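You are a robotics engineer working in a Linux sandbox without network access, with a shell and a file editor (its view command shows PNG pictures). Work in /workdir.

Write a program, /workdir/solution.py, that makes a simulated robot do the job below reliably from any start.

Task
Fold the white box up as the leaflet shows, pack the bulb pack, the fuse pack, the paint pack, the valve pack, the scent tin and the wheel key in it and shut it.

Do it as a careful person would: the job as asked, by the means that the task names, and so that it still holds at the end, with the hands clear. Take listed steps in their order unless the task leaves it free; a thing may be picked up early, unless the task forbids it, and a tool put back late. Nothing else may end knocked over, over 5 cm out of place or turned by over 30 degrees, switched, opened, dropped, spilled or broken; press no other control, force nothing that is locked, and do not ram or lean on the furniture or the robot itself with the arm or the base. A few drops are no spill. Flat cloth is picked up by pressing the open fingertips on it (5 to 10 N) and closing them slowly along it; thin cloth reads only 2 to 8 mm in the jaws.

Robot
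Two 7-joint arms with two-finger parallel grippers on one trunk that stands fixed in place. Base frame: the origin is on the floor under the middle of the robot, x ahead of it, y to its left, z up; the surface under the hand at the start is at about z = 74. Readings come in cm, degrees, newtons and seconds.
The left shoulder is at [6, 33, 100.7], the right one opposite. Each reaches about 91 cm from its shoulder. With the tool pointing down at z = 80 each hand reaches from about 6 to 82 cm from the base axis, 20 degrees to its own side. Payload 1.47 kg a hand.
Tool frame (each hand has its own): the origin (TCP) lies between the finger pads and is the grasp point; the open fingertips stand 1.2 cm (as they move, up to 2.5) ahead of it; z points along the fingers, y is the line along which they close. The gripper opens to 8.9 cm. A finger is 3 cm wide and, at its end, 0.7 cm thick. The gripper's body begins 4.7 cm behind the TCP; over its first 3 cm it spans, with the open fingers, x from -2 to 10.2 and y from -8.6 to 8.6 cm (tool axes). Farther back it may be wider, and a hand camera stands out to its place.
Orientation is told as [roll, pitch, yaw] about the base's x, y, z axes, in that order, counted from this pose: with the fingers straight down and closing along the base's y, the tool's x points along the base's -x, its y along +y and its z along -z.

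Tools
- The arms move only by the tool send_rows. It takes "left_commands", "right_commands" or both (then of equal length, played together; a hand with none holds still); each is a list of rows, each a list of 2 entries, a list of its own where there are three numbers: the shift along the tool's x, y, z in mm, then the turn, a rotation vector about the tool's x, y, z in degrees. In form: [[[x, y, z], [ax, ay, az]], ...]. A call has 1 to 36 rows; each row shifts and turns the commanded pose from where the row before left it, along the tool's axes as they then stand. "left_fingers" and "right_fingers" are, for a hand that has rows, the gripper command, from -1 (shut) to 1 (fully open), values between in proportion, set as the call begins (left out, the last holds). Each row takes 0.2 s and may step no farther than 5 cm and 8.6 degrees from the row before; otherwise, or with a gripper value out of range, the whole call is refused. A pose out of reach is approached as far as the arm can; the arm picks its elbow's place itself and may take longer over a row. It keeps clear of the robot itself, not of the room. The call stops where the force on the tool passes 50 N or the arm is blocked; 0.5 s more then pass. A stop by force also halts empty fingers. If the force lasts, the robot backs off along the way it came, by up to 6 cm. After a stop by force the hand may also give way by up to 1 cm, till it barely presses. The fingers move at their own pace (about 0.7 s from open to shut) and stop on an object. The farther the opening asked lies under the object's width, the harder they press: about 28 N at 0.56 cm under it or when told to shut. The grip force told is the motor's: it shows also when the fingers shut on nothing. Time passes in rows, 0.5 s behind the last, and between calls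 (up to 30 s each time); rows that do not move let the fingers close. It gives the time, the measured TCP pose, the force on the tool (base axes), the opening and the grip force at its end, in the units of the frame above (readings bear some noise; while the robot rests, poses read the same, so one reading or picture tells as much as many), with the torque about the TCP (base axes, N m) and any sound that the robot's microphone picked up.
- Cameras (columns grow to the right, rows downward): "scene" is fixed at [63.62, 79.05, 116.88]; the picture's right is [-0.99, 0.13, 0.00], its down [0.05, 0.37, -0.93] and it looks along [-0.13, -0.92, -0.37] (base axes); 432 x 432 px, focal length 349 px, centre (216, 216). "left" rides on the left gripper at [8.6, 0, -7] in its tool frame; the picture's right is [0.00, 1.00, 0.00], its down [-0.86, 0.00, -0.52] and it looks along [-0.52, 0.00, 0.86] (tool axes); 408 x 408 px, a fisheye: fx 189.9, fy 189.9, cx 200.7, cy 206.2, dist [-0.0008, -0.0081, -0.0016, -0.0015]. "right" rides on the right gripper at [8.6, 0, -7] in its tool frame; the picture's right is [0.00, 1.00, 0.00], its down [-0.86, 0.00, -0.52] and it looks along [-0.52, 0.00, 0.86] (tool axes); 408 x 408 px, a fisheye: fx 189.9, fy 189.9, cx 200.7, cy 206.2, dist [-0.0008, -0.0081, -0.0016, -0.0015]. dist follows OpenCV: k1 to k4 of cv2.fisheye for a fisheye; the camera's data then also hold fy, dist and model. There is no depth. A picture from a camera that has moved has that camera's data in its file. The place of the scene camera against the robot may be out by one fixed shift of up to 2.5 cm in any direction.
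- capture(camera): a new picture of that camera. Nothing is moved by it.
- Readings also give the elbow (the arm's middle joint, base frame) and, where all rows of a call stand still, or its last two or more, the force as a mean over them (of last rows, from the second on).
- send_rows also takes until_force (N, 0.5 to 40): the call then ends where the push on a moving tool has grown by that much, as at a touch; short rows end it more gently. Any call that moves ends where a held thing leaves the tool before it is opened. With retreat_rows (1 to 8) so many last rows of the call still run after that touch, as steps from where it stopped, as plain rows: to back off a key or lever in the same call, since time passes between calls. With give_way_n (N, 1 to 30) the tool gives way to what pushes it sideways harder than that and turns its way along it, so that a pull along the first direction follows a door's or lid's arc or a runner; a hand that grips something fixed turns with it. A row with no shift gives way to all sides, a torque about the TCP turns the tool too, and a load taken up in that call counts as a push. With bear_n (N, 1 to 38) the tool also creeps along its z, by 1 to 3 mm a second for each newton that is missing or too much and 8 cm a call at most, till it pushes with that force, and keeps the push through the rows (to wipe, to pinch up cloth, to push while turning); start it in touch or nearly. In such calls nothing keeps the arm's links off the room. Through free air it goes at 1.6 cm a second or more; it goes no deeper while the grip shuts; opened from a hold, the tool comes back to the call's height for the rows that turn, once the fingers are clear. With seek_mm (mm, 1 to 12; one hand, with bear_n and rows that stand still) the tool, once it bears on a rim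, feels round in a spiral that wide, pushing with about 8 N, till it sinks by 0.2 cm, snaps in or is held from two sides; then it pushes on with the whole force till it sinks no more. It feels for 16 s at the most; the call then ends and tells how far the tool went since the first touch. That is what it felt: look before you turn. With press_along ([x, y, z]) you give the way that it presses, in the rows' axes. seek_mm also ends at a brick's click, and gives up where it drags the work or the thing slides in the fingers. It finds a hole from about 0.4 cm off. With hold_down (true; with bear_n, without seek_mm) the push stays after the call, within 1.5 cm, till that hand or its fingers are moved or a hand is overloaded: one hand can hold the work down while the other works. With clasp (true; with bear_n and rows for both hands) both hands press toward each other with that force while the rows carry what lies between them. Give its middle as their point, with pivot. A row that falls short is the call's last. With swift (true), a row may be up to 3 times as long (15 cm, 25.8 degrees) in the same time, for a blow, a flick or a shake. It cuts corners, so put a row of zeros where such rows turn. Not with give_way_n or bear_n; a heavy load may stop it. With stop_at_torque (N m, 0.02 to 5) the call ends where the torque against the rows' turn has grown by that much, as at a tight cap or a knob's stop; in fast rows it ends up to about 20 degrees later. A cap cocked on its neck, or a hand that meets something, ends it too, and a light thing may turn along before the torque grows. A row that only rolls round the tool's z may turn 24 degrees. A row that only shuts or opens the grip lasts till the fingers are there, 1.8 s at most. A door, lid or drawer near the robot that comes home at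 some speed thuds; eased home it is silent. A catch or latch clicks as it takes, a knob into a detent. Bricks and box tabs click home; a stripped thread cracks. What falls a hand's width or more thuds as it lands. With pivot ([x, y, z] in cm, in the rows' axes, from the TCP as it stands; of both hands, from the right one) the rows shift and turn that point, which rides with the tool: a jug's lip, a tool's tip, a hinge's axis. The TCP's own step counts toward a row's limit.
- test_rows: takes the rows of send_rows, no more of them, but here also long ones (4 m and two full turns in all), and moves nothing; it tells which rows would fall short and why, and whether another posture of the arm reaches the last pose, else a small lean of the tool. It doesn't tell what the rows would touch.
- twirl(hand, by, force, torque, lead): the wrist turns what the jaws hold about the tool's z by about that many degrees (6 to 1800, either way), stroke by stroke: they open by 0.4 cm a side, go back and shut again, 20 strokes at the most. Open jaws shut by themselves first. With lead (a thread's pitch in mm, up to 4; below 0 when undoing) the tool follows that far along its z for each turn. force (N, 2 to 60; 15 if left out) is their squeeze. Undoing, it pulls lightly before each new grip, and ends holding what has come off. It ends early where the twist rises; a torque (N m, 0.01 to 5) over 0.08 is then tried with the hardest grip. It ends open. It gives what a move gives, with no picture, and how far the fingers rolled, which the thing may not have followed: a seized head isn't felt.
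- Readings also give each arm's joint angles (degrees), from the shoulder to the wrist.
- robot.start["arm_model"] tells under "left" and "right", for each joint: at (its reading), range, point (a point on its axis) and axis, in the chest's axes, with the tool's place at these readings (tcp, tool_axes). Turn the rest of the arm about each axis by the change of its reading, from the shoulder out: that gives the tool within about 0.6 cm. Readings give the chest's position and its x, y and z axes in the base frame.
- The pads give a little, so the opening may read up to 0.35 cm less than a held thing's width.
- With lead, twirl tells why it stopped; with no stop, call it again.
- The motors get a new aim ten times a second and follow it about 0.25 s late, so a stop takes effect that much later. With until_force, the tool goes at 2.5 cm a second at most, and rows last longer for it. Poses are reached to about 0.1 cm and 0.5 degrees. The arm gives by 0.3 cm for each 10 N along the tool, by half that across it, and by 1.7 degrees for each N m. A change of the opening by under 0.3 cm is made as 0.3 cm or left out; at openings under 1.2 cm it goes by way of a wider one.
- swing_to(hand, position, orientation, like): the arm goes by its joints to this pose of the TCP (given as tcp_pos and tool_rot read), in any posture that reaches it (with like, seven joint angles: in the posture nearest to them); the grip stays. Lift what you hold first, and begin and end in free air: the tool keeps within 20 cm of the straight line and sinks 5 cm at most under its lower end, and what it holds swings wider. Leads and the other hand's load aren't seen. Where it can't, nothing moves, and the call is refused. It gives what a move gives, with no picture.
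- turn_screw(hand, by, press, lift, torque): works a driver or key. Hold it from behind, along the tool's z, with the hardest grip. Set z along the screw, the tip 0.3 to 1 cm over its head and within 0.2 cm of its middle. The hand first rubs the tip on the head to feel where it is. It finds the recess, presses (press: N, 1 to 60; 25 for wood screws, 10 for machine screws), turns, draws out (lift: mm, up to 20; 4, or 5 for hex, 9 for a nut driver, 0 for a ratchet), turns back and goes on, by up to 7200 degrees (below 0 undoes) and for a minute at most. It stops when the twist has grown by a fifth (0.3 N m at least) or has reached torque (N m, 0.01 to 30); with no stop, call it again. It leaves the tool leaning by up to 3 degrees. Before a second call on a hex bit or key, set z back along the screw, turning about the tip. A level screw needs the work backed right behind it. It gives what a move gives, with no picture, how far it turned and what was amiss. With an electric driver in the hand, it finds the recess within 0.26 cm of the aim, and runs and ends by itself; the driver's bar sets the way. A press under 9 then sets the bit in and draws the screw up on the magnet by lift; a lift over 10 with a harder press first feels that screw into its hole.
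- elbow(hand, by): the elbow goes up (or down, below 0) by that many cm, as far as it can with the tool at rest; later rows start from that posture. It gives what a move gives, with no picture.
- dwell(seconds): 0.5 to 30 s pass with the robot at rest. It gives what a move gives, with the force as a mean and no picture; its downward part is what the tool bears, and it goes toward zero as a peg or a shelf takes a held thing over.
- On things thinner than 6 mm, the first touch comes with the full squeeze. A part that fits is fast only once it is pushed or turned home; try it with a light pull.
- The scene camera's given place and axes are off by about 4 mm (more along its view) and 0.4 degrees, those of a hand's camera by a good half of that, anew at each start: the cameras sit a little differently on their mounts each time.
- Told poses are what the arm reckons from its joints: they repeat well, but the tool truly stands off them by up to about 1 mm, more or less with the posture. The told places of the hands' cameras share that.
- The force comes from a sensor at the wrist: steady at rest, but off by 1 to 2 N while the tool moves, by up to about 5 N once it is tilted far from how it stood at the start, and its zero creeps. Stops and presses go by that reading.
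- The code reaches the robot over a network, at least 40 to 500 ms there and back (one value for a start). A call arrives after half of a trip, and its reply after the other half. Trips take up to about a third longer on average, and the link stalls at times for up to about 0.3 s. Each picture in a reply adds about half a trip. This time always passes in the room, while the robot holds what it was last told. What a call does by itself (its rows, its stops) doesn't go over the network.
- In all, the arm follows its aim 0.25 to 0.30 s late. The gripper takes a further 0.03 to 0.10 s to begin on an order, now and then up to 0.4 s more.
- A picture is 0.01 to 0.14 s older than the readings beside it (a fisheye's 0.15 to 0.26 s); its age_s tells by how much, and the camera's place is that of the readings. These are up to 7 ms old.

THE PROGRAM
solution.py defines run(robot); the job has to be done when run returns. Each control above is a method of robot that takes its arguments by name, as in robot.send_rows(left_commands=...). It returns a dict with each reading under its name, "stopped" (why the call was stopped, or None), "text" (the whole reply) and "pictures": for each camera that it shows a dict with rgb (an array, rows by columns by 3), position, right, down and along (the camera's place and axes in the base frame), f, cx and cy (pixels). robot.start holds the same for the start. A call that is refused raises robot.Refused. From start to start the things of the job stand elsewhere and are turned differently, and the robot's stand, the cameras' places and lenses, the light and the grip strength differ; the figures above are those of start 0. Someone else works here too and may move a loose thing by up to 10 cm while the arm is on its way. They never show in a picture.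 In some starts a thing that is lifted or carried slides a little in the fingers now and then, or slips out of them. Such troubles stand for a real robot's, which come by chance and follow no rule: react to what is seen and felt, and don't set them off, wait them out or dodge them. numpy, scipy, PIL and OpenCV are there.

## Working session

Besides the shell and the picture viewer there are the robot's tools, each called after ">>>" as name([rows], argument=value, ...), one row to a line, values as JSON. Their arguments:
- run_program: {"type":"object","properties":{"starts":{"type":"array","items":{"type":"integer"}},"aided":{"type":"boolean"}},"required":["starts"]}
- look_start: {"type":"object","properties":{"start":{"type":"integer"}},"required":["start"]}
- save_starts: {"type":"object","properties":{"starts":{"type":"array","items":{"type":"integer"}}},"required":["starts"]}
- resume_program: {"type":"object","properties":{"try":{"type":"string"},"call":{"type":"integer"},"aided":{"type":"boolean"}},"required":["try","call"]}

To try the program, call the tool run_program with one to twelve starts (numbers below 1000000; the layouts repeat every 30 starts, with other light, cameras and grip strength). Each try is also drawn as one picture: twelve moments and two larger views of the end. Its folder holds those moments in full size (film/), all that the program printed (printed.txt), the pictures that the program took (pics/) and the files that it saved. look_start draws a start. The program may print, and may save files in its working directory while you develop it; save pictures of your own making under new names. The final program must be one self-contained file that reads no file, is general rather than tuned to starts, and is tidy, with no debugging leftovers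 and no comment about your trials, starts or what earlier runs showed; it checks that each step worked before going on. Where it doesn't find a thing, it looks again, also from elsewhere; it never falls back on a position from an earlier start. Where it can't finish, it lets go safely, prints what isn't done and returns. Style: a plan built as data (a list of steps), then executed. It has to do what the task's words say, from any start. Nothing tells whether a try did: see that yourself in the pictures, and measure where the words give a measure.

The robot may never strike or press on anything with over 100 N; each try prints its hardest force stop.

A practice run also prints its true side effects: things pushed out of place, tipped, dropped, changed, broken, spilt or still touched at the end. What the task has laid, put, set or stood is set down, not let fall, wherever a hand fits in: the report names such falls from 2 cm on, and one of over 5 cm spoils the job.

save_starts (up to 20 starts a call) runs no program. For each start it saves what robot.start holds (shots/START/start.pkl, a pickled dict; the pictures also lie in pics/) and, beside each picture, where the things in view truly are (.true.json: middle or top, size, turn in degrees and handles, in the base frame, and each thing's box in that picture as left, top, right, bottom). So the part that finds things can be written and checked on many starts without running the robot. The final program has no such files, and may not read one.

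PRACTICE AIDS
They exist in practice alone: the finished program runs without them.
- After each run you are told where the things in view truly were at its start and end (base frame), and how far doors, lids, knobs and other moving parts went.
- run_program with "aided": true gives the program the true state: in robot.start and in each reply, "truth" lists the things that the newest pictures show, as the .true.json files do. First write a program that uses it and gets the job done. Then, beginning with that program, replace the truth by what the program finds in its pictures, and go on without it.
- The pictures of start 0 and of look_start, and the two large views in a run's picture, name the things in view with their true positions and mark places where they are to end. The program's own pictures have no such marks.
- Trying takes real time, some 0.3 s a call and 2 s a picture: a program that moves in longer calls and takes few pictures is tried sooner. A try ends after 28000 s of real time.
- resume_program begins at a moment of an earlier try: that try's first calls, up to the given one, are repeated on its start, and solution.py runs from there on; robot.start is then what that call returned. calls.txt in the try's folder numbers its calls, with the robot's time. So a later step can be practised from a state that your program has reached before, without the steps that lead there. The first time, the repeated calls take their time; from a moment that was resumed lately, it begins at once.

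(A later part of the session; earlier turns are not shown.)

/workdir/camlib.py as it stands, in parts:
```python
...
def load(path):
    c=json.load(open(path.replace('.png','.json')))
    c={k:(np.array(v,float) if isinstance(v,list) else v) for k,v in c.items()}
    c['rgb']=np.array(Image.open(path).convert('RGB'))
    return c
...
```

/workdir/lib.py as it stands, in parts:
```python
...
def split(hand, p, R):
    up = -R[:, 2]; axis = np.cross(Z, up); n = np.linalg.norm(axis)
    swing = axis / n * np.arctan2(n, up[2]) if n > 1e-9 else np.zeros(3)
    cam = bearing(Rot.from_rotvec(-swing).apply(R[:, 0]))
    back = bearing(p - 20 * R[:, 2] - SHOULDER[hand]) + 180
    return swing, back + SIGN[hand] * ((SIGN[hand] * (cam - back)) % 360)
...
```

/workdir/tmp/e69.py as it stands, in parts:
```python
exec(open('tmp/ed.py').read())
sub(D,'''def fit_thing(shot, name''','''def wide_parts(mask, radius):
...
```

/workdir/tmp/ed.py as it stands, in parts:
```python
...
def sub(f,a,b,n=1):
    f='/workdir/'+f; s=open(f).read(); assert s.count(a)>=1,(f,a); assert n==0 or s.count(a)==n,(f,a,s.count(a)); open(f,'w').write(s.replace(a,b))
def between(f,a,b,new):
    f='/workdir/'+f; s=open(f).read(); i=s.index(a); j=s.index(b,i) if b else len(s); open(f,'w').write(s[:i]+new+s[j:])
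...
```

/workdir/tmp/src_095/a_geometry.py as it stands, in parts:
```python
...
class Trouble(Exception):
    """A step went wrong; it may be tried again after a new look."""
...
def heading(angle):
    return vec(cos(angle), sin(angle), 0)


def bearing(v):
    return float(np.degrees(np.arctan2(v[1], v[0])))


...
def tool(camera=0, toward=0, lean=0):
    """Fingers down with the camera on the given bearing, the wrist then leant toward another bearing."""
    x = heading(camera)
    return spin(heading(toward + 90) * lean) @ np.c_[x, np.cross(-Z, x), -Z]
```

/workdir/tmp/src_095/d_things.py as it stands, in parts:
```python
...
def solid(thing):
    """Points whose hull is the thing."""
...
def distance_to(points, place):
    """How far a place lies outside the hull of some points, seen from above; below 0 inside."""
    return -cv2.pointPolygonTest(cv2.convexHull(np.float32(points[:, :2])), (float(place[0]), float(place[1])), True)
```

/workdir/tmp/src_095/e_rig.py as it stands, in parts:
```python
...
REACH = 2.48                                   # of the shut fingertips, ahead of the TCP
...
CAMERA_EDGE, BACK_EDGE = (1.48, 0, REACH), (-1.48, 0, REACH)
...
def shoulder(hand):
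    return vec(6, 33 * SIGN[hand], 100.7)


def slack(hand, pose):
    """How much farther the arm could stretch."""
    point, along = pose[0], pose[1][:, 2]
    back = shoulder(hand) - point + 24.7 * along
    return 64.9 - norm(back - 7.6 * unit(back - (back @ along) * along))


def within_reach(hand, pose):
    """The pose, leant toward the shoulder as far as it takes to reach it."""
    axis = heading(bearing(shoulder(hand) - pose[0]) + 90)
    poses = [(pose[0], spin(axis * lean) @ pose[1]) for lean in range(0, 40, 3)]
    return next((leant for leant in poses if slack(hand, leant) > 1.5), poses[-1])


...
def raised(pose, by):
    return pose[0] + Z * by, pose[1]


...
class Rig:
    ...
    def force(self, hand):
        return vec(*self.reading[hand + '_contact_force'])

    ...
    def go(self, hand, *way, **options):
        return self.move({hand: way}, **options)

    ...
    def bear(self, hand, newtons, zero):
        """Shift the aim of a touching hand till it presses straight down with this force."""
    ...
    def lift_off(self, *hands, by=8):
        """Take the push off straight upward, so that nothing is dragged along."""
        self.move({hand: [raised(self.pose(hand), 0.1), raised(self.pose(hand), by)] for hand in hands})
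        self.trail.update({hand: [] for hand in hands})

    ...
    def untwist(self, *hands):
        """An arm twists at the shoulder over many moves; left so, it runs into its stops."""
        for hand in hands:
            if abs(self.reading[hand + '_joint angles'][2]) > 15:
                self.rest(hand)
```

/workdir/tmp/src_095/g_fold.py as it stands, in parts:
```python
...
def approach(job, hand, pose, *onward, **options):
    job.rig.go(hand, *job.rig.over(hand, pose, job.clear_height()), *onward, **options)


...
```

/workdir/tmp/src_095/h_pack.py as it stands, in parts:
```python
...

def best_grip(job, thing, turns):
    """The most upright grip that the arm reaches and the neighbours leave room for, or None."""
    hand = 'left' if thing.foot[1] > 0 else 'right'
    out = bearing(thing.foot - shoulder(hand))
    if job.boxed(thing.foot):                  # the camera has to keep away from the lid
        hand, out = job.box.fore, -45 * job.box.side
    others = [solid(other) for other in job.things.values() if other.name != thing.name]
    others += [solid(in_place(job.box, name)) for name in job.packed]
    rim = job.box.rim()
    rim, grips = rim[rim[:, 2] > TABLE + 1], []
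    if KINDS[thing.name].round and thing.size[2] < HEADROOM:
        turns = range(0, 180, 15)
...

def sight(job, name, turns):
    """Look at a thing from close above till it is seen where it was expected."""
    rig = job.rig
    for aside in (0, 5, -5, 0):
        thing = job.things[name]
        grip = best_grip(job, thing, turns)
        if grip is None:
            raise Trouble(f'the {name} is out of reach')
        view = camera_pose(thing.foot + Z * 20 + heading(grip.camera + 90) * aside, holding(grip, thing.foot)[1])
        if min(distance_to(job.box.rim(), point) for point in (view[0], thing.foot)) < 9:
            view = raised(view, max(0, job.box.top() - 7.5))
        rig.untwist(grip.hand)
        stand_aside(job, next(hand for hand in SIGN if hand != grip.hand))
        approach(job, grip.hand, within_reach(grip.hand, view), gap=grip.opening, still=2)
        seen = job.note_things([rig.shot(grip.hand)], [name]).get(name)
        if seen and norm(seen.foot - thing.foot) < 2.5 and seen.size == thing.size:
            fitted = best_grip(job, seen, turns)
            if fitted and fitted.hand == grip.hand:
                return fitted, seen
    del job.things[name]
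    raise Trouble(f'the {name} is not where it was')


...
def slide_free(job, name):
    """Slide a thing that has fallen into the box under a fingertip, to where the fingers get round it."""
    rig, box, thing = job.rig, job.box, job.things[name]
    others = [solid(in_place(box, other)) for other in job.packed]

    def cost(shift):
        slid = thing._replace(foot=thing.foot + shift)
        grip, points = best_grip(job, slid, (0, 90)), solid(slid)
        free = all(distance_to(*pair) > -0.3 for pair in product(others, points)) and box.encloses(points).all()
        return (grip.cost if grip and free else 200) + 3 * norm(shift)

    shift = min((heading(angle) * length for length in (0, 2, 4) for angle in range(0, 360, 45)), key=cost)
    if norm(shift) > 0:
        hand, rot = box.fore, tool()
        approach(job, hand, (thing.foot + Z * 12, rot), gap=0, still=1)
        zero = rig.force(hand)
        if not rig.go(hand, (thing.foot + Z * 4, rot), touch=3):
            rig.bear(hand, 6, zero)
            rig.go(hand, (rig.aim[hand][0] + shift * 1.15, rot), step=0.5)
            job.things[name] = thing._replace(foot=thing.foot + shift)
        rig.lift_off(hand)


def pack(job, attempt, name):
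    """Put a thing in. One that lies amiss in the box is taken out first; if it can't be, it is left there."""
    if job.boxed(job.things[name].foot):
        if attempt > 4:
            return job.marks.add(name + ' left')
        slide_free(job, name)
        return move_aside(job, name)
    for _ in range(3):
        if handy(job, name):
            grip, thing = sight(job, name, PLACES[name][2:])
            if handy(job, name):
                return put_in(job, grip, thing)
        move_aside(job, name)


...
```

```bash
cd /workdir && python - <<'E'
import json,glob,numpy as np
D=[]
for s in range(30):
    T={}
    for f in glob.glob(f'shots/{s}/**/*.true.json',recursive=True):
        d=json.load(open(f))
        for t in (d if isinstance(d,list) else d['things']):
            T[t['name']]=t
    out=[]
    for n,t in T.items():
        p=t.get('centre')
        if p and any(k in n for k in ('pack',' tin','key')):
            d=np.hypot(p[0]-6,abs(p[1])-33); D.append((d,p[0],p[1]))
            out.append((round(d),n.split()[0],[round(x) for x in p[:2]]))
    print(s,sorted(out)[::-1][:3],len(out))
D=np.array(D); print(np.percentile(D[:,0],[0,25,50,75,90,95,100]), D[:,1].min(),D[:,1].max(),np.abs(D[:,2]).min(),np.abs(D[:,2]).max())
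E
sed -n 1,110p src/g_fold.py
```

```text
0 [(68, 'fuse', [73, -42]), (53, 'wheel', [58, 27]), (53, 'paint', [59, -40])] 6
1 [(77, 'scent', [82, 18]), (75, 'bulb', [81, -36]), (64, 'fuse', [68, -47])] 6
2 [(75, 'valve', [80, 36]), (71, 'bulb', [76, -25]), (57, 'paint', [63, -39])] 6
3 [(79, 'paint', [84, -22]), (67, 'valve', [73, 37]), (62, 'fuse', [68, -34])] 6
4 [(69, 'valve', [74, 22]), (65, 'wheel', [70, 36]), (61, 'bulb', [65, -46])] 6
5 [(61, 'valve', [66, 24]), (56, 'paint', [57, -55]), (55, 'fuse', [60, -42])] 6
6 [(66, 'scent', [71, 37]), (63, 'bulb', [69, -33]), (62, 'valve', [65, 52])] 6
7 [(76, 'paint', [81, -46]), (65, 'fuse', [71, -41]), (64, 'valve', [70, 29])] 6
8 [(77, 'valve', [83, 44]), (74, 'fuse', [80, -39]), (69, 'paint', [75, -28])] 6
9 [(66, 'scent', [69, 53]), (58, 'bulb', [63, -23]), (49, 'wheel', [55, 41])] 6
10 [(64, 'paint', [70, -43]), (64, 'bulb', [70, -35]), (63, 'wheel', [69, 36])] 6
11 [(77, 'valve', [81, 16]), (57, 'wheel', [62, 33]), (57, 'fuse', [63, -30])] 6
12 [(67, 'wheel', [73, 26]), (65, 'bulb', [69, -48]), (51, 'valve', [57, 33])] 6
13 [(78, 'fuse', [84, -21]), (68, 'scent', [72, 50]), (67, 'bulb', [71, -19])] 6
14 [(60, 'bulb', [66, -34]), (53, 'scent', [57, 46]), (47, 'fuse', [52, -43])] 6
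15 [(77, 'bulb', [83, -29]), (66, 'scent', [72, 28]), (58, 'valve', [64, 41])] 6
16 [(82, 'valve', [87, 27]), (69, 'fuse', [74, -45]), (57, 'bulb', [63, -35])] 6
17 [(63, 'paint', [69, -35]), (61, 'wheel', [67, 34]), (51, 'valve', [57, 30])] 6
18 [(70, 'bulb', [75, -48]), (61, 'wheel', [66, 25]), (61, 'fuse', [67, -37])] 6
19 [(73, 'valve', [77, 49]), (57, 'fuse', [63, -30]), (48, 'bulb', [54, -31])] 6
20 [(69, 'bulb', [75, -26]), (68, 'paint', [71, -14]), (67, 'scent', [72, 44])] 6
21 [(82, 'bulb', [88, -30]), (77, 'fuse', [82, -39]), (74, 'scent', [80, 24])] 6
22 [(79, 'valve', [84, 47]), (54, 'scent', [59, 45]), (52, 'paint', [58, -27])] 6
23 [(67, 'wheel', [72, 25]), (61, 'scent', [65, 20]), (59, 'bulb', [59, -59])] 6
24 [(73, 'fuse', [79, -32]), (70, 'wheel', [73, 53]), (62, 'scent', [68, 36])] 6
25 [(59, 'scent', [65, 34]), (58, 'bulb', [64, -32]), (51, 'fuse', [54, -50])] 6
26 [(72, 'valve', [75, 12]), (56, 'fuse', [58, -52]), (53, 'bulb', [51, -60])] 6
27 [(60, 'bulb', [65, -43]), (51, 'valve', [56, 38]), (50, 'scent', [56, 27])] 6
28 [(73, 'fuse', [79, -27]), (64, 'wheel', [69, 26]), (64, 'bulb', [68, -48])] 6
29 [(63, 'bulb', [69, -38]), (57, 'valve', [62, 20]), (45, 'scent', [50, 41])] 6
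[31.977023   45.21055453 52.81618944 63.63566339 72.19770839 76.62086607
 81.76264428] 37.7 87.7 5.9 60.3


# ---------------------------------------------------------------- folding
# Points and tool orientations are in box axes. "Near" panels hang over the table's edge.

SLIP, FLEX = 0.13, 0.55                        # what the fingertips lose of a slide: a share, and a length
INWARD = 5.5                                   # from the work place to where the box stands wholly on the table


def work_place(job):
    """Where the blank is folded: one side over the table's edge, with room for a finger before the robot's stand."""
    box = job.box
    return Box(max(job.edge + 6, 37.4), -9 * box.side, 90 * box.side, box.folds)


def approach(job, hand, pose, *onward, **options):
    job.rig.go(hand, *job.rig.over(hand, pose, job.clear_height()), *onward, **options)


def stand_aside(job, hand):
    approach(job, hand, (vec(42, 42 * SIGN[hand], TABLE + 27), tool()))


def hold(job, hand, a, v, rot, newtons, z=CARD, touch=4):
    """Pin the card down with the shut fingertips. A raised lid is led down first, which rocks the box onto it."""
    rig, box, spot = job.rig, job.box, lowest_spot(rot)
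    rise, way = box.folds['back wall'] - box.folds['base'], [(a, v, max(6.5, z + 2))]
    if v > BACK and rise > 12:
        way = [swing((a, BACK), Y, v - BACK, angle, 0, 0) for angle in np.linspace(rise + 14, 12, 20)]
    approach(job, hand, *(box.at(point, rot, spot) for point in way), gap=0, still=1)
    job.box = box.rocked(True) if v > BACK else box
    zero = rig.force(hand)
    rig.go(hand, box.at((a, v, z - 0.7), rot, spot), step=0.28, touch=touch)
    if not -0.6 < box.spot_of(rig.pose(hand), spot)[2] - z < 1.2:
        raise Trouble('the fingers did not land on the card')
    rig.bear(hand, newtons, zero)
    confirm(job, hand)


def drag(job, attempt, inward=0):
    """Take the box by its front wall, stand it on its base and slide it to the work place or farther in."""
    rig, box, hand = job.rig, job.box, job.box.fore
    tilt, goal = box.folds['base'], work_place(job).moved(dx=inward, folds={'base': 0})

    def astride(place, z, angle):
        rock = spin(-X * angle)
        return place.at(Y * BACK + rock @ vec(0, -EAR - BACK, z), rock @ tool(), TIP)

    if tilt:
        stand_aside(job, box.rear)
    approach(job, hand, astride(box, 9, tilt), gap=3)
    if not rig.go(hand, astride(box, 3, tilt), touch=5):
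        raise Trouble('the fingers did not pass the front wall')
    rig.go(hand, gap=0.5, still=5)
    job.box = goal
    rig.go(hand, *(astride(box, 3, t) for t in np.arange(tilt, 2, -3)), astride(goal, 3, tilt / 18), step=1, angle=3)
    rig.go(hand, gap=3, still=3)
    rig.lift_off(hand)


def align(job, attempt):
    """Slide the blank under two fingertips till one side hangs over the table's edge."""
    if 'locked' in job.marks:
        return drag(job, attempt)
    rig, box, goal = job.rig, job.box, work_place(job)
    spots = {box.fore: (0, -3.5, 0), box.rear: (0, 25, 0)}
    travel = {hand: norm(goal.world(spot) - box.world(spot)) + 0.3 for hand, spot in spots.items()}
    for hand, spot in spots.items():           # the finger that the blank turns about presses less
        hold(job, hand, *spot[:2], tool(), 5 + 11 * travel[hand] / max(travel.values()))
    shift, swivel = goal.centre - box.centre, wrap(goal.lid - box.lid)
    shares = np.linspace(0, 1 + SLIP, 3 + int(norm(shift) + abs(swivel) / 2.5))[1:]
    ways = {hand: [] for hand in spots}
    for hand, share in product(spots, shares):
        (point, rot), turned = rig.aim[hand], spin(Z * swivel * share)
        slide = box.centre + shift * share + turned @ (point - box.centre) - point
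        ways[hand].append((point + slide * (1 + FLEX / (norm(slide) + 0.15)), turned @ rot))
    job.box = box.moved(*shift[:2], swivel)
    rig.move(ways, still=2)
    rig.lift_off(*spots)


def aligned(job, attempt):
    off = job.box.world([(0, -15, 0), (0, 0, 0), (0, 31, 0)]) - work_place(job).centre
    return np.abs(off[:, 0]).max() < 0.65 + 0.1 * min(attempt, 4) and abs(off[1, 1]) < 2


def start_far_panel(job, attempt, name, clamp, lifter, v, width, reach, top):
    """Clamp a far panel and tip the rest of the blank up from its near edge, which opens the crease."""
    rig, box = job.rig, job.box
    clamp, lifter = getattr(box, clamp), getattr(box, lifter)
    rot, hinge = tool(0, 180, 30), PANELS[name].hinge[0]

    def at(a, z):
        return box.at((a, v[1], z), rot, CAMERA_EDGE)

    def carrying(angle):
        return at(hinge - (hinge + reach) * cos(angle) + 1.25, HALF + (hinge + reach) * sin(angle) - 2.17)

    approach(job, lifter, box.at((-reach - 3, v[1], 14), tool(), TIP), gap=0)
    hold(job, clamp, hinge + width - 1.7, v[0], tool(), 18)
    way_in = [at(-reach - 3, 10), at(-reach - 2.6, 3), at(-reach + 0.6, -2.6)]
    rig.go(lifter, *way_in, carrying(-1), step=2)
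    rig.go(lifter, *map(carrying, np.linspace(2, top, 12)), step=2, still=20)
    rig.go(lifter, *map(carrying, np.linspace(top - 4, -1, 11)), *way_in[::-1], step=3)
    rig.go(clamp, raised(rig.pose(clamp), 0.1), raised(rig.pose(clamp), 1.6), step=0.3)
    job.box = job.box.moved(folds={name: 0.4 * top})
    job.marks.add(name + ' started')


def swing(hinge, out, width, angle, inset, slope):
```

```bash
cd /workdir && cat tmp/ed.py | head -20 && python - <<'E'
exec(open('tmp/ed.py').read())
sub(E,"    return next((leant for leant in poses if slack(hand, leant) > 1.5), poses[-1])",
      "    return max(poses, key=lambda leant: min(slack(hand, leant), 1.5))")
sub(H,'''def best_grip(job, thing, turns):
    """The most upright grip that the arm reaches and the neighbours leave room for, or None."""
    hand = 'left' if thing.foot[1] > 0 else 'right'
''','''def nearer_hand(thing):
    return 'left' if thing.foot[1] > 0 else 'right'


def best_grip(job, thing, turns):
    """The most upright grip that the arm reaches and the neighbours leave room for, or None."""
    hand = nearer_hand(thing)
''')
sub(H,'''def sight(job, name, turns):
''','''def slide(job, hand, thing, shift, pose):
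    """Slide a thing under the shut fingertips; in the given pose they would touch what it stands on."""
    rig = job.rig
    approach(job, hand, raised(pose, 9.5), gap=0, still=1)
    zero = rig.force(hand)
    if not rig.go(hand, raised(pose, 1.5), touch=3):
        rig.bear(hand, 6, zero)
        rig.go(hand, (rig.aim[hand][0] + shift * 1.15, pose[1]), step=0.5)
        job.things[thing.name] = thing._replace(foot=thing.foot + shift)
    rig.lift_off(hand)


def draw_nearer(job, thing):
    """A fingertip on its near end still reaches a thing that lies too far off for a grip."""
    hand = nearer_hand(thing)
    out = bearing(thing.foot - shoulder(hand))
    rot = tool(out, out + 180, 55)
    for point in np.linspace(thing.foot, thing.foot - heading(out) * 4, 17):
        pose = point - rot @ BACK_EDGE, rot
        if distance_to(solid(thing), point) < -0.4 and slack(hand, raised(pose, 1.5)) > 1:
            job.rig.untwist(hand)
            return slide(job, hand, thing, heading(out) * -9, pose)
    raise Trouble(f'the {thing.name} is out of reach')


def sight(job, name, turns):
''')
sub(H,'''            raise Trouble(f'the {name} is out of reach')
        view''','''            draw_nearer(job, thing)
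            continue
        view''')
between(H,'''        hand, rot = box.fore, tool()
''','''

def pack(job''','''        slide(job, box.fore, thing, shift, (thing.foot + Z * REACH, tool()))
''')
sub(H,'''    """Slide a thing that has fallen into the box under a fingertip, to where the fingers get round it."""
    rig, box, thing = job.rig, job.box, job.things[name]''','''    """Slide a thing that has fallen into the box to where the fingers get round it."""
    box, thing = job.box, job.things[name]''')
E
diff -r tmp/src_095 src; cat build.py
```

```text
import re
def sub(f,a,b,n=1):
    f='/workdir/'+f; s=open(f).read(); assert s.count(a)>=1,(f,a); assert n==0 or s.count(a)==n,(f,a,s.count(a)); open(f,'w').write(s.replace(a,b))
def between(f,a,b,new):
    f='/workdir/'+f; s=open(f).read(); i=s.index(a); j=s.index(b,i) if b else len(s); open(f,'w').write(s[:i]+new+s[j:])
A,B,C,D,E,F,G,H,I=['src/'+n+'.py' for n in 'a_geometry b_box c_vision d_things e_rig f_look g_fold h_pack i_plan'.split()]
diff -r tmp/src_095/e_rig.py src/e_rig.py
28c28
<     return next((leant for leant in poses if slack(hand, leant) > 1.5), poses[-1])
---
>     return max(poses, key=lambda leant: min(slack(hand, leant), 1.5))
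diff -r tmp/src_095/h_pack.py src/h_pack.py
25a26,29
> def nearer_hand(thing):
>     return 'left' if thing.foot[1] > 0 else 'right'
> 
> 
28c32
<     hand = 'left' if thing.foot[1] > 0 else 'right'
---
>     hand = nearer_hand(thing)
56a61,85
> def slide(job, hand, thing, shift, pose):
>     """Slide a thing under the shut fingertips; in the given pose they would touch what it stands on."""
>     rig = job.rig
>     approach(job, hand, raised(pose, 9.5), gap=0, still=1)
>     zero = rig.force(hand)
>     if not rig.go(hand, raised(pose, 1.5), touch=3):
>         rig.bear(hand, 6, zero)
>         rig.go(hand, (rig.aim[hand][0] + shift * 1.15, pose[1]), step=0.5)
>         job.things[thing.name] = thing._replace(foot=thing.foot + shift)
>     rig.lift_off(hand)
> 
> 
> def draw_nearer(job, thing):
>     """A fingertip on its near end still reaches a thing that lies too far off for a grip."""
>     hand = nearer_hand(thing)
>     out = bearing(thing.foot - shoulder(hand))
>     rot = tool(out, out + 180, 55)
>     for point in np.linspace(thing.foot, thing.foot - heading(out) * 4, 17):
>         pose = point - rot @ BACK_EDGE, rot
>         if distance_to(solid(thing), point) < -0.4 and slack(hand, raised(pose, 1.5)) > 1:
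>             job.rig.untwist(hand)
>             return slide(job, hand, thing, heading(out) * -9, pose)
>     raise Trouble(f'the {thing.name} is out of reach')
> 
> 
64c93,94
<             raise Trouble(f'the {name} is out of reach')
---
>             draw_nearer(job, thing)
>             continue
223,224c253,254
<     """Slide a thing that has fallen into the box under a fingertip, to where the fingers get round it."""
<     rig, box, thing = job.rig, job.box, job.things[name]
---
>     """Slide a thing that has fallen into the box to where the fingers get round it."""
>     box, thing = job.box, job.things[name]
235,242c265
<         hand, rot = box.fore, tool()
<         approach(job, hand, (thing.foot + Z * 12, rot), gap=0, still=1)
<         zero = rig.force(hand)
<         if not rig.go(hand, (thing.foot + Z * 4, rot), touch=3):
<             rig.bear(hand, 6, zero)
<             rig.go(hand, (rig.aim[hand][0] + shift * 1.15, rot), step=0.5)
<             job.things[name] = thing._replace(foot=thing.foot + shift)
<         rig.lift_off(hand)
---
>         slide(job, box.fore, thing, shift, (thing.foot + Z * REACH, tool()))
"""python build.py [final | stop=N | run=DIR step=N]"""
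import sys,glob,pickle,base64
A=dict(a.split('=') if '=' in a else (a,1) for a in sys.argv[1:])
s=''.join(open(f).read() for f in sorted(glob.glob('/workdir/src/*.py')))
if 'final' not in A:
    R=None
    if 'run' in A:
        d=glob.glob('/workdir/runs/'+A['run']+'*')[0]; st=pickle.load(open(d+'/dev.pkl','rb'))['states'][int(A['step'])]
        if 'call' in A:
            l=[l for l in pickle.load(open(d+'/dev.pkl','rb'))['looks'] if l['call']==int(A['call'])][0]; st.update(box=l['after'],call=l['call'])
        R=base64.b64encode(pickle.dumps(st)).decode(); print('resume',d.split('/')[-1],'call',st['call'])
    s+=open('/workdir/dev_tail.py').read()+f"\nRESUME={R!r}\nSTOP={A.get('stop')}\n"
    if 'extra' in A: s+=open(A['extra']).read()
open('/workdir/solution.py','w').write(s); exec(s,{'__name__':'x'})
```

```bash
cd /workdir && python build.py
```

```text
(no output)
```

>>> run_program(starts=[158])

```text
start 158: the program ran to its end; ended at 1299 s after 583 calls; force stops 0; side effects: none; picture: runs/096_start158/film.png
truly, at the start (base frame, cm): white box middle [58.1, -1.5, 74.1], turned 2.0 degrees; bulb pack middle [64.9, -37.3, 75.7], turned 71.0 degrees; white box inside top [58.1, -1.4, 74.3], turned 2.0 degrees; fuse pack middle [79.7, -39.0, 75.0], turned 17.0 degrees; paint pack middle [74.9, -28.6, 75.3], turned 149.0 degrees; valve pack middle [82.7, 43.5, 75.1], turned 165.0 degrees; scent tin middle [59.6, 40.9, 75.3], turned -165.0 degrees; wheel key middle [53.2, 46.5, 75.8], turned 174.0 degrees; white box left front ear middle [46.0, -12.8, 74.1], turned to -0.0 degrees (shut 90.0, open 0.0); white box left side middle [45.5, -2.1, 74.1], turned to 0.0 degrees (shut 90.0, open 0.0); white box front wall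 middle [58.5, -12.1, 74.1], turned to -0.0 degrees (shut 90.0, open 0.0); white box wall top middle [58.6, -14.8, 74.1], turned to -0.0 degrees (shut 90.0, open 0.0); white box inner wall middle [58.8, -17.5, 74.1], turned to -0.0 degrees (shut 90.0, open 0.0); white box left lid wing middle [45.7, 18.9, 74.1], turned to 0.0 degrees (shut 90.0, open 0.0); white box left back ear middle [45.1, 8.5, 74.1], turned to 0.0 degrees (shut 90.0, open 0.0); white box back wall middle [57.7, 9.0, 74.1], turned to -0.0 degrees (shut 90.0, open 0.0)
truly, at the end (base frame, cm): white box inside top [57.6, -8.9, 74.3], turned 0.0 degrees; white box wall top middle [57.6, -17.0, 79.0], turned to 88.2 degrees (shut 90.0, open 0.0); white box front wall middle [57.6, -17.3, 76.6], turned to 89.4 degrees (shut 90.0, open 0.0); white box inner wall middle [57.6, -16.6, 76.6], turned to 90.9 degrees (shut 90.0, open 0.0); white box left side middle [47.4, -9.1, 76.6], turned to 89.6 degrees (shut 90.0, open 0.0); white box left lid wing middle [47.9, -8.6, 76.8], turned to 90.0 degrees (shut 90.0, open 0.0); white box lid flap middle [57.6, -16.1, 76.4], turned to 85.1 degrees (shut 90.0, open 0.0); white box lid middle [57.6, -8.4, 78.7], turned to 94.6 degrees (shut 90.0, open 0.0); white box back wall middle [57.6, -0.8, 76.6], turned to 87.6 degrees (shut 90.0, open 0.0); white box right lid wing middle [67.1, -8.6, 76.8], turned to 94.6 degrees (shut 90.0, open 0.0); white box right side middle [67.8, -9.1, 76.6], turned to 89.6 degrees (shut 90.0, open 0.0)
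truly, parts that move: white box left front ear turns from 90 (shut) to 0 (open) degrees: -0 at the start, -9 to 139.1 on the way, 89.6 at the end; white box left side turns from 90 (shut) to 0 (open) degrees: 0 at the start, 0 to 138.8 on the way, 89.6 at the end; white box front wall turns from 90 (shut) to 0 (open) degrees: -0 at the start, -0 to 90.6 on the way, 89.4 at the end; white box wall top turns from 90 (shut) to 0 (open) degrees: -0 at the start, -0 to 98 on the way, 88.2 at the end; white box inner wall turns from 90 (shut) to 0 (open) degrees: -0 at the start, -0 to 109.2 on the way, 90.9 at the end; white box left lid wing turns from 90 (shut) to 0 (open) degrees: 0 at the start, 0 to 150.6 on the way, 90 at the end; white box left back ear turns from 90 (shut) to 0 (open) degrees: 0 at the start, -9 to 149.4 on the way, 90.8 at the end; white box back wall turns from 90 (shut) to 0 (open) degrees: -0 at the start, -1.5 to 90.6 on the way, 87.6 at the end
ALL DONE t=1299 troubles 1
```

```bash
cd /workdir && cat runs/096_start158/notes.txt | tail -32 | cut -c1-220; cat lg.sh; grep -n "valve" runs/096_start158/log.txt | head
```

```text
[6 c149 t340] turn the front ears  ag0.83 (6.2 -9.1 90.5) fFE=79 nFE=78
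[7 c165 t380] crease the top of th ag0.80 (6.3 -8.8 89.7) FW=4 WT=51 fFE=74 nFE=82
[8 c180 t421] raise the front wall ag0.81 (6.2 -8.7 89.9) FW=46 WT=54
[9 c225 t498] roll the front wall  ag0.76 (6.2 -8.1 89.9) FW=90 WT=90 IW=90 fS=90 fFE=90 nS=90 nFE=90
  !! 229 heard: click, click
[10 c238 t519] lock the front wall ag0.63 (6.5 -8.0 89.9) 
[11 c255 t556] start the back wall ag0.60 (6.5 -8.1 89.9) BW=23
   confirm c262 ag0.59 d[ 0.14 -0.03] 1.5
[11 c270 t595] raise the back wall ag0.63 (6.5 -8.1 89.9) BW=41
   confirm c278 ag0.40 d[0.27 0.33] -0.4
[12 c285 t630] fold the flap in ag0.69 (6.9 -8.0 89.8) B=34 BW=35 FL=58
[13 c297 t656] lay the blank along  ag0.63 (6.0 -9.1 90.0) 
   confirm c304 ag0.70 d[-0.15  0.24] -0.5
[13 c311 t694] start the far wing ag0.69 (5.9 -8.8 89.1) B=35 BW=35 fW=14
   confirm c319 ag0.74 d[-0.06  0.15] -0.3
[13 c332 t745] fold the far wing in ag0.69 (5.9 -8.8 89.1) B=35 BW=35 fW=97
   confirm c340 ag0.60 d[-0.09 -0.01] -0.1
[14 c355 t798] fold the near wing i ag0.65 (5.9 -8.8 89.0) B=35 BW=35 nW=88
[15 c365 t822] pull the box onto th ag0.64 (11.4 -8.9 90.2) nW=84
   confirm c372 ag0.64 d[0.15 0.15] 0.5
[16 c380 t864] raise the back wall ag0.65 (11.4 -9.0 90.2) BW=42
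[17 c395 t900] pack the bulb pack ag0.66 (11.4 -8.9 90.2)  in:b
[18 c425 t969] pack the fuse pack ag0.65 (11.4 -8.9 90.2)  in:b,f
[19 c442 t1009] pack the paint pack ag0.66 (11.4 -9.0 90.2)  in:p,b,f
[20 c470 t1071] pack the valve pack ag0.69 (11.4 -8.9 90.2)  in:p,b,v,f
[21 c485 t1109] pack the scent tin ag0.69 (11.4 -8.9 90.2)  in:s,p,v,b,f
  TROUBLE at 495: a thing slipped out of the fingers
[22 c518 t1162] pack the wheel key ag0.79 (11.4 -9.0 90.2)  in:s,p,v,b,f
[22 c548 t1224] pack the wheel key ag0.72 (11.4 -9.0 90.2)  in:s,p,v,w,b,f
   confirm c556 ag0.78 d[0.11 0.15] 0.5
[23 c579 t1288] shut the lid ag0.87 (11.4 -9.1 89.8) BW=87 LID=94 FL=71 in:s,p,v,w,b,f
ALL DONE
#!/bin/bash
# lg.sh run from to [j]
awk -v a=$2 -v b=$3 '($1+0>=a && $1+0<=b)' /workdir/runs/$1*/log.txt | if [ -z "$4" ]; then sed 's/ ## .*//'; else cat; fi | sed 's/stopped in row \([0-9]*\)[^:]*: the force on the tool changed.*got/touch\1/; s/; the commanded pose is now the measured one//' | cut -c1-${W:-230}
500:--- 20 pack the valve pack #0
529:[20 c470 t1071] pack the valve pack ag0.69 (11.4 -8.9 90.2)  in:p,b,v,f
```

```bash
cd /workdir && python build.py run=096_start158 step=20 stop=21 && grep -n "RESUME\|STOP" dev_tail.py
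```

```text
resume 096_start158 call 442
49:    if RESUME:
50:        st = pickle.loads(base64.b64decode(RESUME)); first = st['step']
73:        for number, step in list(enumerate(PLAN))[first:STOP]:
75:        if STOP is None: withdraw(job)
```

>>> resume_program(try="095_start158", call=450)

```text
start 158: the program ran to its end; ended at 1147 s after 64 calls; force stops 0; side effects: none; picture: runs/097_start158/film.png
truly, at the start (base frame, cm): white box middle [58.1, -1.5, 74.1], turned 2.0 degrees; bulb pack middle [64.9, -37.3, 75.7], turned 71.0 degrees; white box inside top [58.1, -1.4, 74.3], turned 2.0 degrees; fuse pack middle [79.7, -39.0, 75.0], turned 17.0 degrees; paint pack middle [74.9, -28.6, 75.3], turned 149.0 degrees; valve pack middle [82.7, 43.5, 75.1], turned 165.0 degrees; scent tin middle [59.6, 40.9, 75.3], turned -165.0 degrees; wheel key middle [53.2, 46.5, 75.8], turned 174.0 degrees; white box left front ear middle [46.0, -12.8, 74.1], turned to -0.0 degrees (shut 90.0, open 0.0); white box left side middle [45.5, -2.1, 74.1], turned to 0.0 degrees (shut 90.0, open 0.0); white box front wall middle [58.5, -12.1, 74.1], turned to -0.0 degrees (shut 90.0, open 0.0); white box wall top middle [58.6, -14.8, 74.1], turned to -0.0 degrees (shut 90.0, open 0.0); white box inner wall middle [58.8, -17.5, 74.1], turned to -0.0 degrees (shut 90.0, open 0.0); white box left lid wing middle [45.7, 18.9, 74.1], turned to 0.0 degrees (shut 90.0, open 0.0); white box left back ear middle [45.1, 8.5, 74.1], turned to 0.0 degrees (shut 90.0, open 0.0); white box back wall middle [57.7, 9.0, 74.1], turned to -0.0 degrees (shut 90.0, open 0.0)
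truly, at the end (base frame, cm): white box middle [57.5, -9.0, 74.1], turned 0.0 degrees; bulb pack middle [63.1, -11.3, 76.0], turned 90.0 degrees; white box inside top [57.5, -8.9, 74.3], turned 0.0 degrees; fuse pack middle [56.4, -4.5, 75.3], turned 0.0 degrees; paint pack middle [51.1, -10.5, 75.6], turned 90.0 degrees; valve pack middle [56.6, -11.4, 75.4], turned 90.0 degrees; scent tin middle [59.6, 40.9, 75.3], turned -165.0 degrees; wheel key middle [53.2, 46.5, 75.8], turned 174.0 degrees; white box lid flap middle [57.4, 13.6, 89.7], turned to 56.8 degrees (shut 90.0, open 0.0); white box wall top middle [57.6, -16.9, 79.0], turned to 88.0 degrees (shut 90.0, open 0.0); white box left side middle [47.3, -9.1, 76.6], turned to 89.1 degrees (shut 90.0, open 0.0); white box inner wall middle [57.6, -16.5, 76.6], turned to 91.1 degrees (shut 90.0, open 0.0); white box front wall middle [57.6, -17.2, 76.6], turned to 89.4 degrees (shut 90.0, open 0.0); white box left back ear middle [50.0, -1.2, 76.6], turned to 88.0 degrees (shut 90.0, open 0.0); white box left lid wing middle [47.7, 7.2, 84.2], turned to 90.0 degrees (shut 90.0, open 0.0); white box right front ear middle [64.8, -16.8, 76.6], turned to 89.6 degrees (shut 90.0, open 0.0)
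truly, parts that move: white box left front ear turns from 90 (shut) to 0 (open) degrees: -0 at the start, -8.9 to 137.7 on the way, 89.6 at the end; white box left side turns from 90 (shut) to 0 (open) degrees: 0 at the start, 0 to 138.8 on the way, 89.1 at the end; white box front wall turns from 90 (shut) to 0 (open) degrees: -0 at the start, -0 to 90.6 on the way, 89.4 at the end; white box wall top turns from 90 (shut) to 0 (open) degrees: -0 at the start, -0 to 98.3 on the way, 88 at the end; white box inner wall turns from 90 (shut) to 0 (open) degrees: -0 at the start, -0 to 107.5 on the way, 91.1 at the end; white box left lid wing turns from 90 (shut) to 0 (open) degrees: 0 at the start, 0 to 150.6 on the way, 90 at the end; white box left back ear turns from 90 (shut) to 0 (open) degrees: 0 at the start, -8.9 to 150.4 on the way, 88 at the end; white box back wall turns from 90 (shut) to 0 (open) degrees: -0 at the start, -2.3 to 90.5 on the way, 42.6 at the end
ALL DONE t=1146 troubles 1
```

```bash
cd /workdir && cat runs/097_start158/notes.txt | cut -c1-200; W=260 ./lg.sh 097 450 495; sed -n 1,90p dev_tail.py
```

```text
  TROUBLE at 20: a thing slipped out of the fingers
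[20 c34 t1086] pack the valve pack ag0.74 (11.4 -9.1 90.1) FW=90 WT=90 IW=90 BW=42 FL=58 fS=90 fFE=90 fBE=86 fW=93 nS=90 nFE=90 nBE=85 nW=84 in:f,b,p
[20 c64 t1146] pack the valve pack ag0.68 (11.4 -9.1 90.1)  in:f,b,v,p
ALL DONE


# ======================= DEV =======================
import pickle, base64, time as _time
np.set_printoptions(precision=2, suppress=True, linewidth=200)
SH = {'base': 'B', 'front wall': 'FW', 'wall top': 'WT', 'inner wall': 'IW', 'back wall': 'BW', 'lid': 'LID', 'flap': 'FL', 'far side': 'fS', 'near side': 'nS', 'far front ear': 'fFE', 'near front ear': 'nFE', 'far back ear': 'fBE', 'near back ear': 'nBE', 'far wing': 'fW', 'near wing': 'nW'}
class Spy:
    def __init__(s, robot):
        s.r, s.n, s.start, s.Refused = robot, 0, robot.start, robot.Refused
        s.T, s.fresh, s.log, s.t, s.looks = {}, {}, [], 0, []
        s.eat(robot.start)
    def eat(s, r):
        for t in r.get('truth', []): s.T[t['name']] = t; s.fresh[t['name']] = s.n
        s.t = r.get('t', s.t)
    def __getattr__(s, name):
        def call(**kw):
            r = getattr(s.r, name)(**kw); s.n += 1; s.eat(r)
            msg = ' / '.join(l for l in r['text'].split('\n') if not l.startswith(('t:', 'left_', 'right_', 'chest', 'stops so far', 'left joints allow', 'right joints allow', 'picture')))
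            if name != 'capture':
                s.log.append(f"{s.n} t={s.t:.0f} " + ' | '.join(f"{h[0]}{'*' if h + '_commands' in kw else ''} p{r[h+'_tcp_pos']} F{r[h+'_contact_force']} g{r[h+'_finger_gap']}/{r[h+'_grip_force']}" for h in SIGN) + ' ' + msg[:250] + ' ## ' + name + ' '.join(f" {h[0]}J{[round(q) for q in r[h + '_joint angles']]} E{[round(q) for q in r[h + '_elbow']]}" for h in SIGN))
                if msg and 'left the tool' not in msg and not ('until_force' in kw and ('as much as was asked' in msg or 'no touch' in msg) and ' / ' not in msg): s.note('  !! %d %s' % (s.n, msg[:200]))
            else: s.log.append(f"{s.n} capture {kw}"); s.caps.append(s.n)
            return r
        return call
    def note(s, text): s.log.append(text); s.notes.append(text)
    notes = []; caps = []
def true_folds(spy, box):
    out = {}
    for n in NAMES[1:]:
        k = n.replace('far', 'right' if box.side > 0 else 'left').replace('near', 'left' if box.side > 0 else 'right').replace('wing', 'lid wing').replace('flap', 'lid flap')
        if 'white box ' + k in spy.T and spy.fresh['white box ' + k] >= spy.caps[-2]: out[n] = spy.T['white box ' + k]['now']
    return out
_last = {}
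def changed(n, seen, true):
    old = _last.get(n, (0, 0)); new = (seen, old[1] if true is None else true)
    if abs(new[0] - old[0]) > 3 or abs(new[1] - old[1]) > 3: _last[n] = new; return True
def report(job, spy):
    b = job.box
    if b is None: return ''
    t = true_folds(spy, b); s = ''
    if 'white box' in spy.T:
        w = spy.T['white box']; e = (b.frames()[0][0] @ vec(0, 0, HALF) + b.frames()[1][0])[:2] - w['centre'][:2]; s = 'ERR%s %.1f tilt%s ' % (e, wrap(b.lid - 90 - w['yaw']), w['tilt']) if norm(e) > 0.25 or w['tilt'] else ''
    return '(%.1f %.1f %.1f) ' % (b.centre[0] - job.edge, b.centre[1], b.lid) + s + ' '.join(f"{SH[n]}={b.folds[n]:.0f}" + (f"/{t[n]:.0f}" if n in t else '') for n in NAMES if ((b.folds[n] > 3 or abs(t.get(n, 0)) > 3) and changed(n, b.folds[n], t.get(n))) or (n in ('base', 'back wall') and b.folds['base']))
_look, _play = look, box_views
def box_views(job, *a):
    shots = _play(job, *a); job.last_shots = shots; job.last_caps = job.rig.robot.caps[-2:]; return shots
def run(robot):
    spy = Spy(robot); job = Job(spy); first = 0; states = {}; job.last_shots = []
    if RESUME:
        st = pickle.loads(base64.b64decode(RESUME)); first = st['step']
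        job.edge, job.marks, job.rig.mounts, job.bare = st['edge'], st['marks'], st['mounts'], np.unpackbits(st['bare'])[:job.bare.size].reshape(job.bare.shape) > 0
        job.box = Box(*st['box']); job.things = {t[0]: Thing(*t) for t in st['things']}; job.packed = {t if isinstance(t, str) else t[0] for t in st['packed']}
    else: withdraw(job)
    def wrapped(step, number):
        def act(job, attempt):
            if number not in states and job.box:
                states[number] = dict(step=number, call=spy.n, edge=job.edge, marks=set(job.marks), mounts=dict(job.rig.mounts), bare=np.packbits(job.bare), box=(*job.box.centre[:2], job.box.lid, dict(job.box.folds)), things=[tuple(t) for t in job.things.values()], packed=list(job.packed))
            spy.log.append(f'--- {number} {step.what} #{attempt}')
            try: step.act(job, attempt)
            except Trouble as e: spy.note(f'  TROUBLE at {spy.n}: {e}'); raise
        def observe(job):
            before = job.box; job.last_shots = []
            try: step.observe(job)
            except Trouble as e: spy.note(f'  TROUBLE (look) at {spy.n}: {e}'); raise
            finally:
                if job.last_shots and before: spy.looks.append(dict(step=number, what=step.what, caps=job.last_caps, packed=list(job.packed), call=spy.n, before=(*before.centre[:2], before.lid, dict(before.folds)), after=(*job.box.centre[:2], job.box.lid, dict(job.box.folds)), truth=true_folds(spy, job.box), T=dict(spy.T), mounts=dict(job.rig.mounts), edge=job.edge, hands=[s.hand for s in job.last_shots]))
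                ag = ' ag%.2f ' % agreement(job.last_shots, job.box) if job.last_shots else ' '
                spy.note(f'[{number} c{spy.n} t{spy.t:.0f}] {step.what[:20]}{ag}' + report(job, spy) + ('' if not job.packed else ' in:' + ','.join(n[0] for n in job.packed)))
        return step._replace(act=act, observe=observe, needs=[wrapped(n, number) for n in step.needs])
    result = 'ALL DONE'
    import builtins; out = builtins.print; globals()['print'] = lambda *a: None
    try:
        for number, step in list(enumerate(PLAN))[first:STOP]:
            if not carry_out(job, wrapped(step, number)): result = f'FAILED at {number} {step.what}'; break
        if STOP is None: withdraw(job)
    except Exception:
        import traceback; result = traceback.format_exc()
    open('notes.txt', 'w').write('\n'.join(spy.notes + [result]) + '\n'); open('log.txt', 'w').write('\n'.join(spy.log) + '\n')
    pickle.dump(dict(states=states, looks=spy.looks), open('dev.pkl', 'wb'))
    out(result, 't=%.0f' % spy.t, 'troubles', sum('TROUBLE' in n for n in spy.notes))
_confirm = confirm
def confirm(job, hand):
    expected = job.box; rig = job.rig; got = []; _shot = rig.shot
    def shot(h): got.append(_shot(h)); return got[-1]
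    rig.shot = shot
    try: _confirm(job, hand)
    finally:
        del rig.shot
        if got and (expected.folds['base'] or expected.folds['back wall']):
            box = fit_box(got, expected, reaches=(8, 4, 2)); T = rig.robot.T
```

```bash
cd /workdir && W=200 ./lg.sh 097 1 24 | sed 's/ | r.*g[0-9.]*\/[0-9.]*//' ; ls runs/097_start158/pics
```

```text
1 t=1032 l p[53.03, 17.83, 99.99] F[0.4, 0.4, -0.3] g0.0/17.3 
2 t=1036 l* p[77.47, 45.18, 84.56] F[0.6, 0.2, -0.2] g6.0/0.1 
3 capture {'camera': 'left'}
4 t=1041 l* p[90.34, 43.68, 86.16] F[0.6, -0.2, -0.5] g0.0/16.2 
5 t=1045 l* p[90.41, 43.74, 78.92] F[0.3, -0.3, 0.1] g0.0/15.1 touch2
6 t=1046 l* p[90.31, 43.69, 78.92] F[1.1, -0.2, 2.4] g0.0/15.2 
7 t=1046 l* p[90.29, 43.69, 78.91] F[2.0, 0.1, 3.0] g0.0/15.3 
8 t=1047 l* p[90.29, 43.68, 78.91] F[1.8, 0.2, 3.8] g0.0/15.2 
9 t=1048 l* p[90.29, 43.68, 78.9] F[1.1, 0.1, 4.5] g0.0/14.7 
10 t=1053 l* p[80.21, 42.35, 78.89] F[1.5, -0.3, 4.9] g0.0/14.9 
11 t=1054 l* p[80.23, 42.27, 86.91] F[0.8, -0.2, -0.6] g0.0/17.0 
12 t=1056 l p[80.25, 42.27, 86.9] F[0.7, -0.1, -0.6] g0.0/16.5 
13 t=1060 l* p[75.77, 39.42, 84.47] F[0.4, 0.1, -0.3] g6.0/0.1 
14 capture {'camera': 'left'}
15 t=1062 l* p[81.04, 42.57, 80.74] F[0.2, 0.1, 0.0] g6.0/0.1 
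16 t=1064 l* p[81.05, 42.63, 77.5] F[0.5, 0.3, -0.3] g6.0/0.1 
17 t=1066 l* p[81.04, 42.64, 77.49] F[0.6, 0.3, -0.3] g3.56/7.9 
18 t=1067 l* p[81.01, 42.55, 81.79] F[0.7, 0.5, -0.7] g3.35/1.5 
19 t=1069 l* p[81.03, 42.56, 81.79] F[0.4, 0.3, -0.3] g4.36/0.1 
20 t=1070 l* p[81.01, 42.49, 90.63] F[0.2, 0.3, -0.8] g4.32/0.0 
21 t=1071 l* p[81.03, 42.47, 90.83] F[0.4, 0.1, -0.2] g4.32/0.1 
22 t=1072 l p[81.03, 42.47, 90.84] F[0.4, 0.1, -0.2] g4.32/0.1 
23 t=1076 l* p[53.16, 17.82, 99.96] F[0.4, 0.4, -0.1] g0.0/11.8 
24 capture {'camera': 'right'}
505_left.json
505_left.png
516_left.json
516_left.png
527_right.json
527_right.png
528_left.json
528_left.png
530_right.json
530_right.png
531_left.json
531_left.png
533_left.json
533_left.png
534_right.json
534_right.png
536_left.json
536_left.png
537_right.json
537_right.png
540_left.json
540_left.png
555_left.json
555_left.png
567_right.json
567_right.png
568_left.json
568_left.png
```

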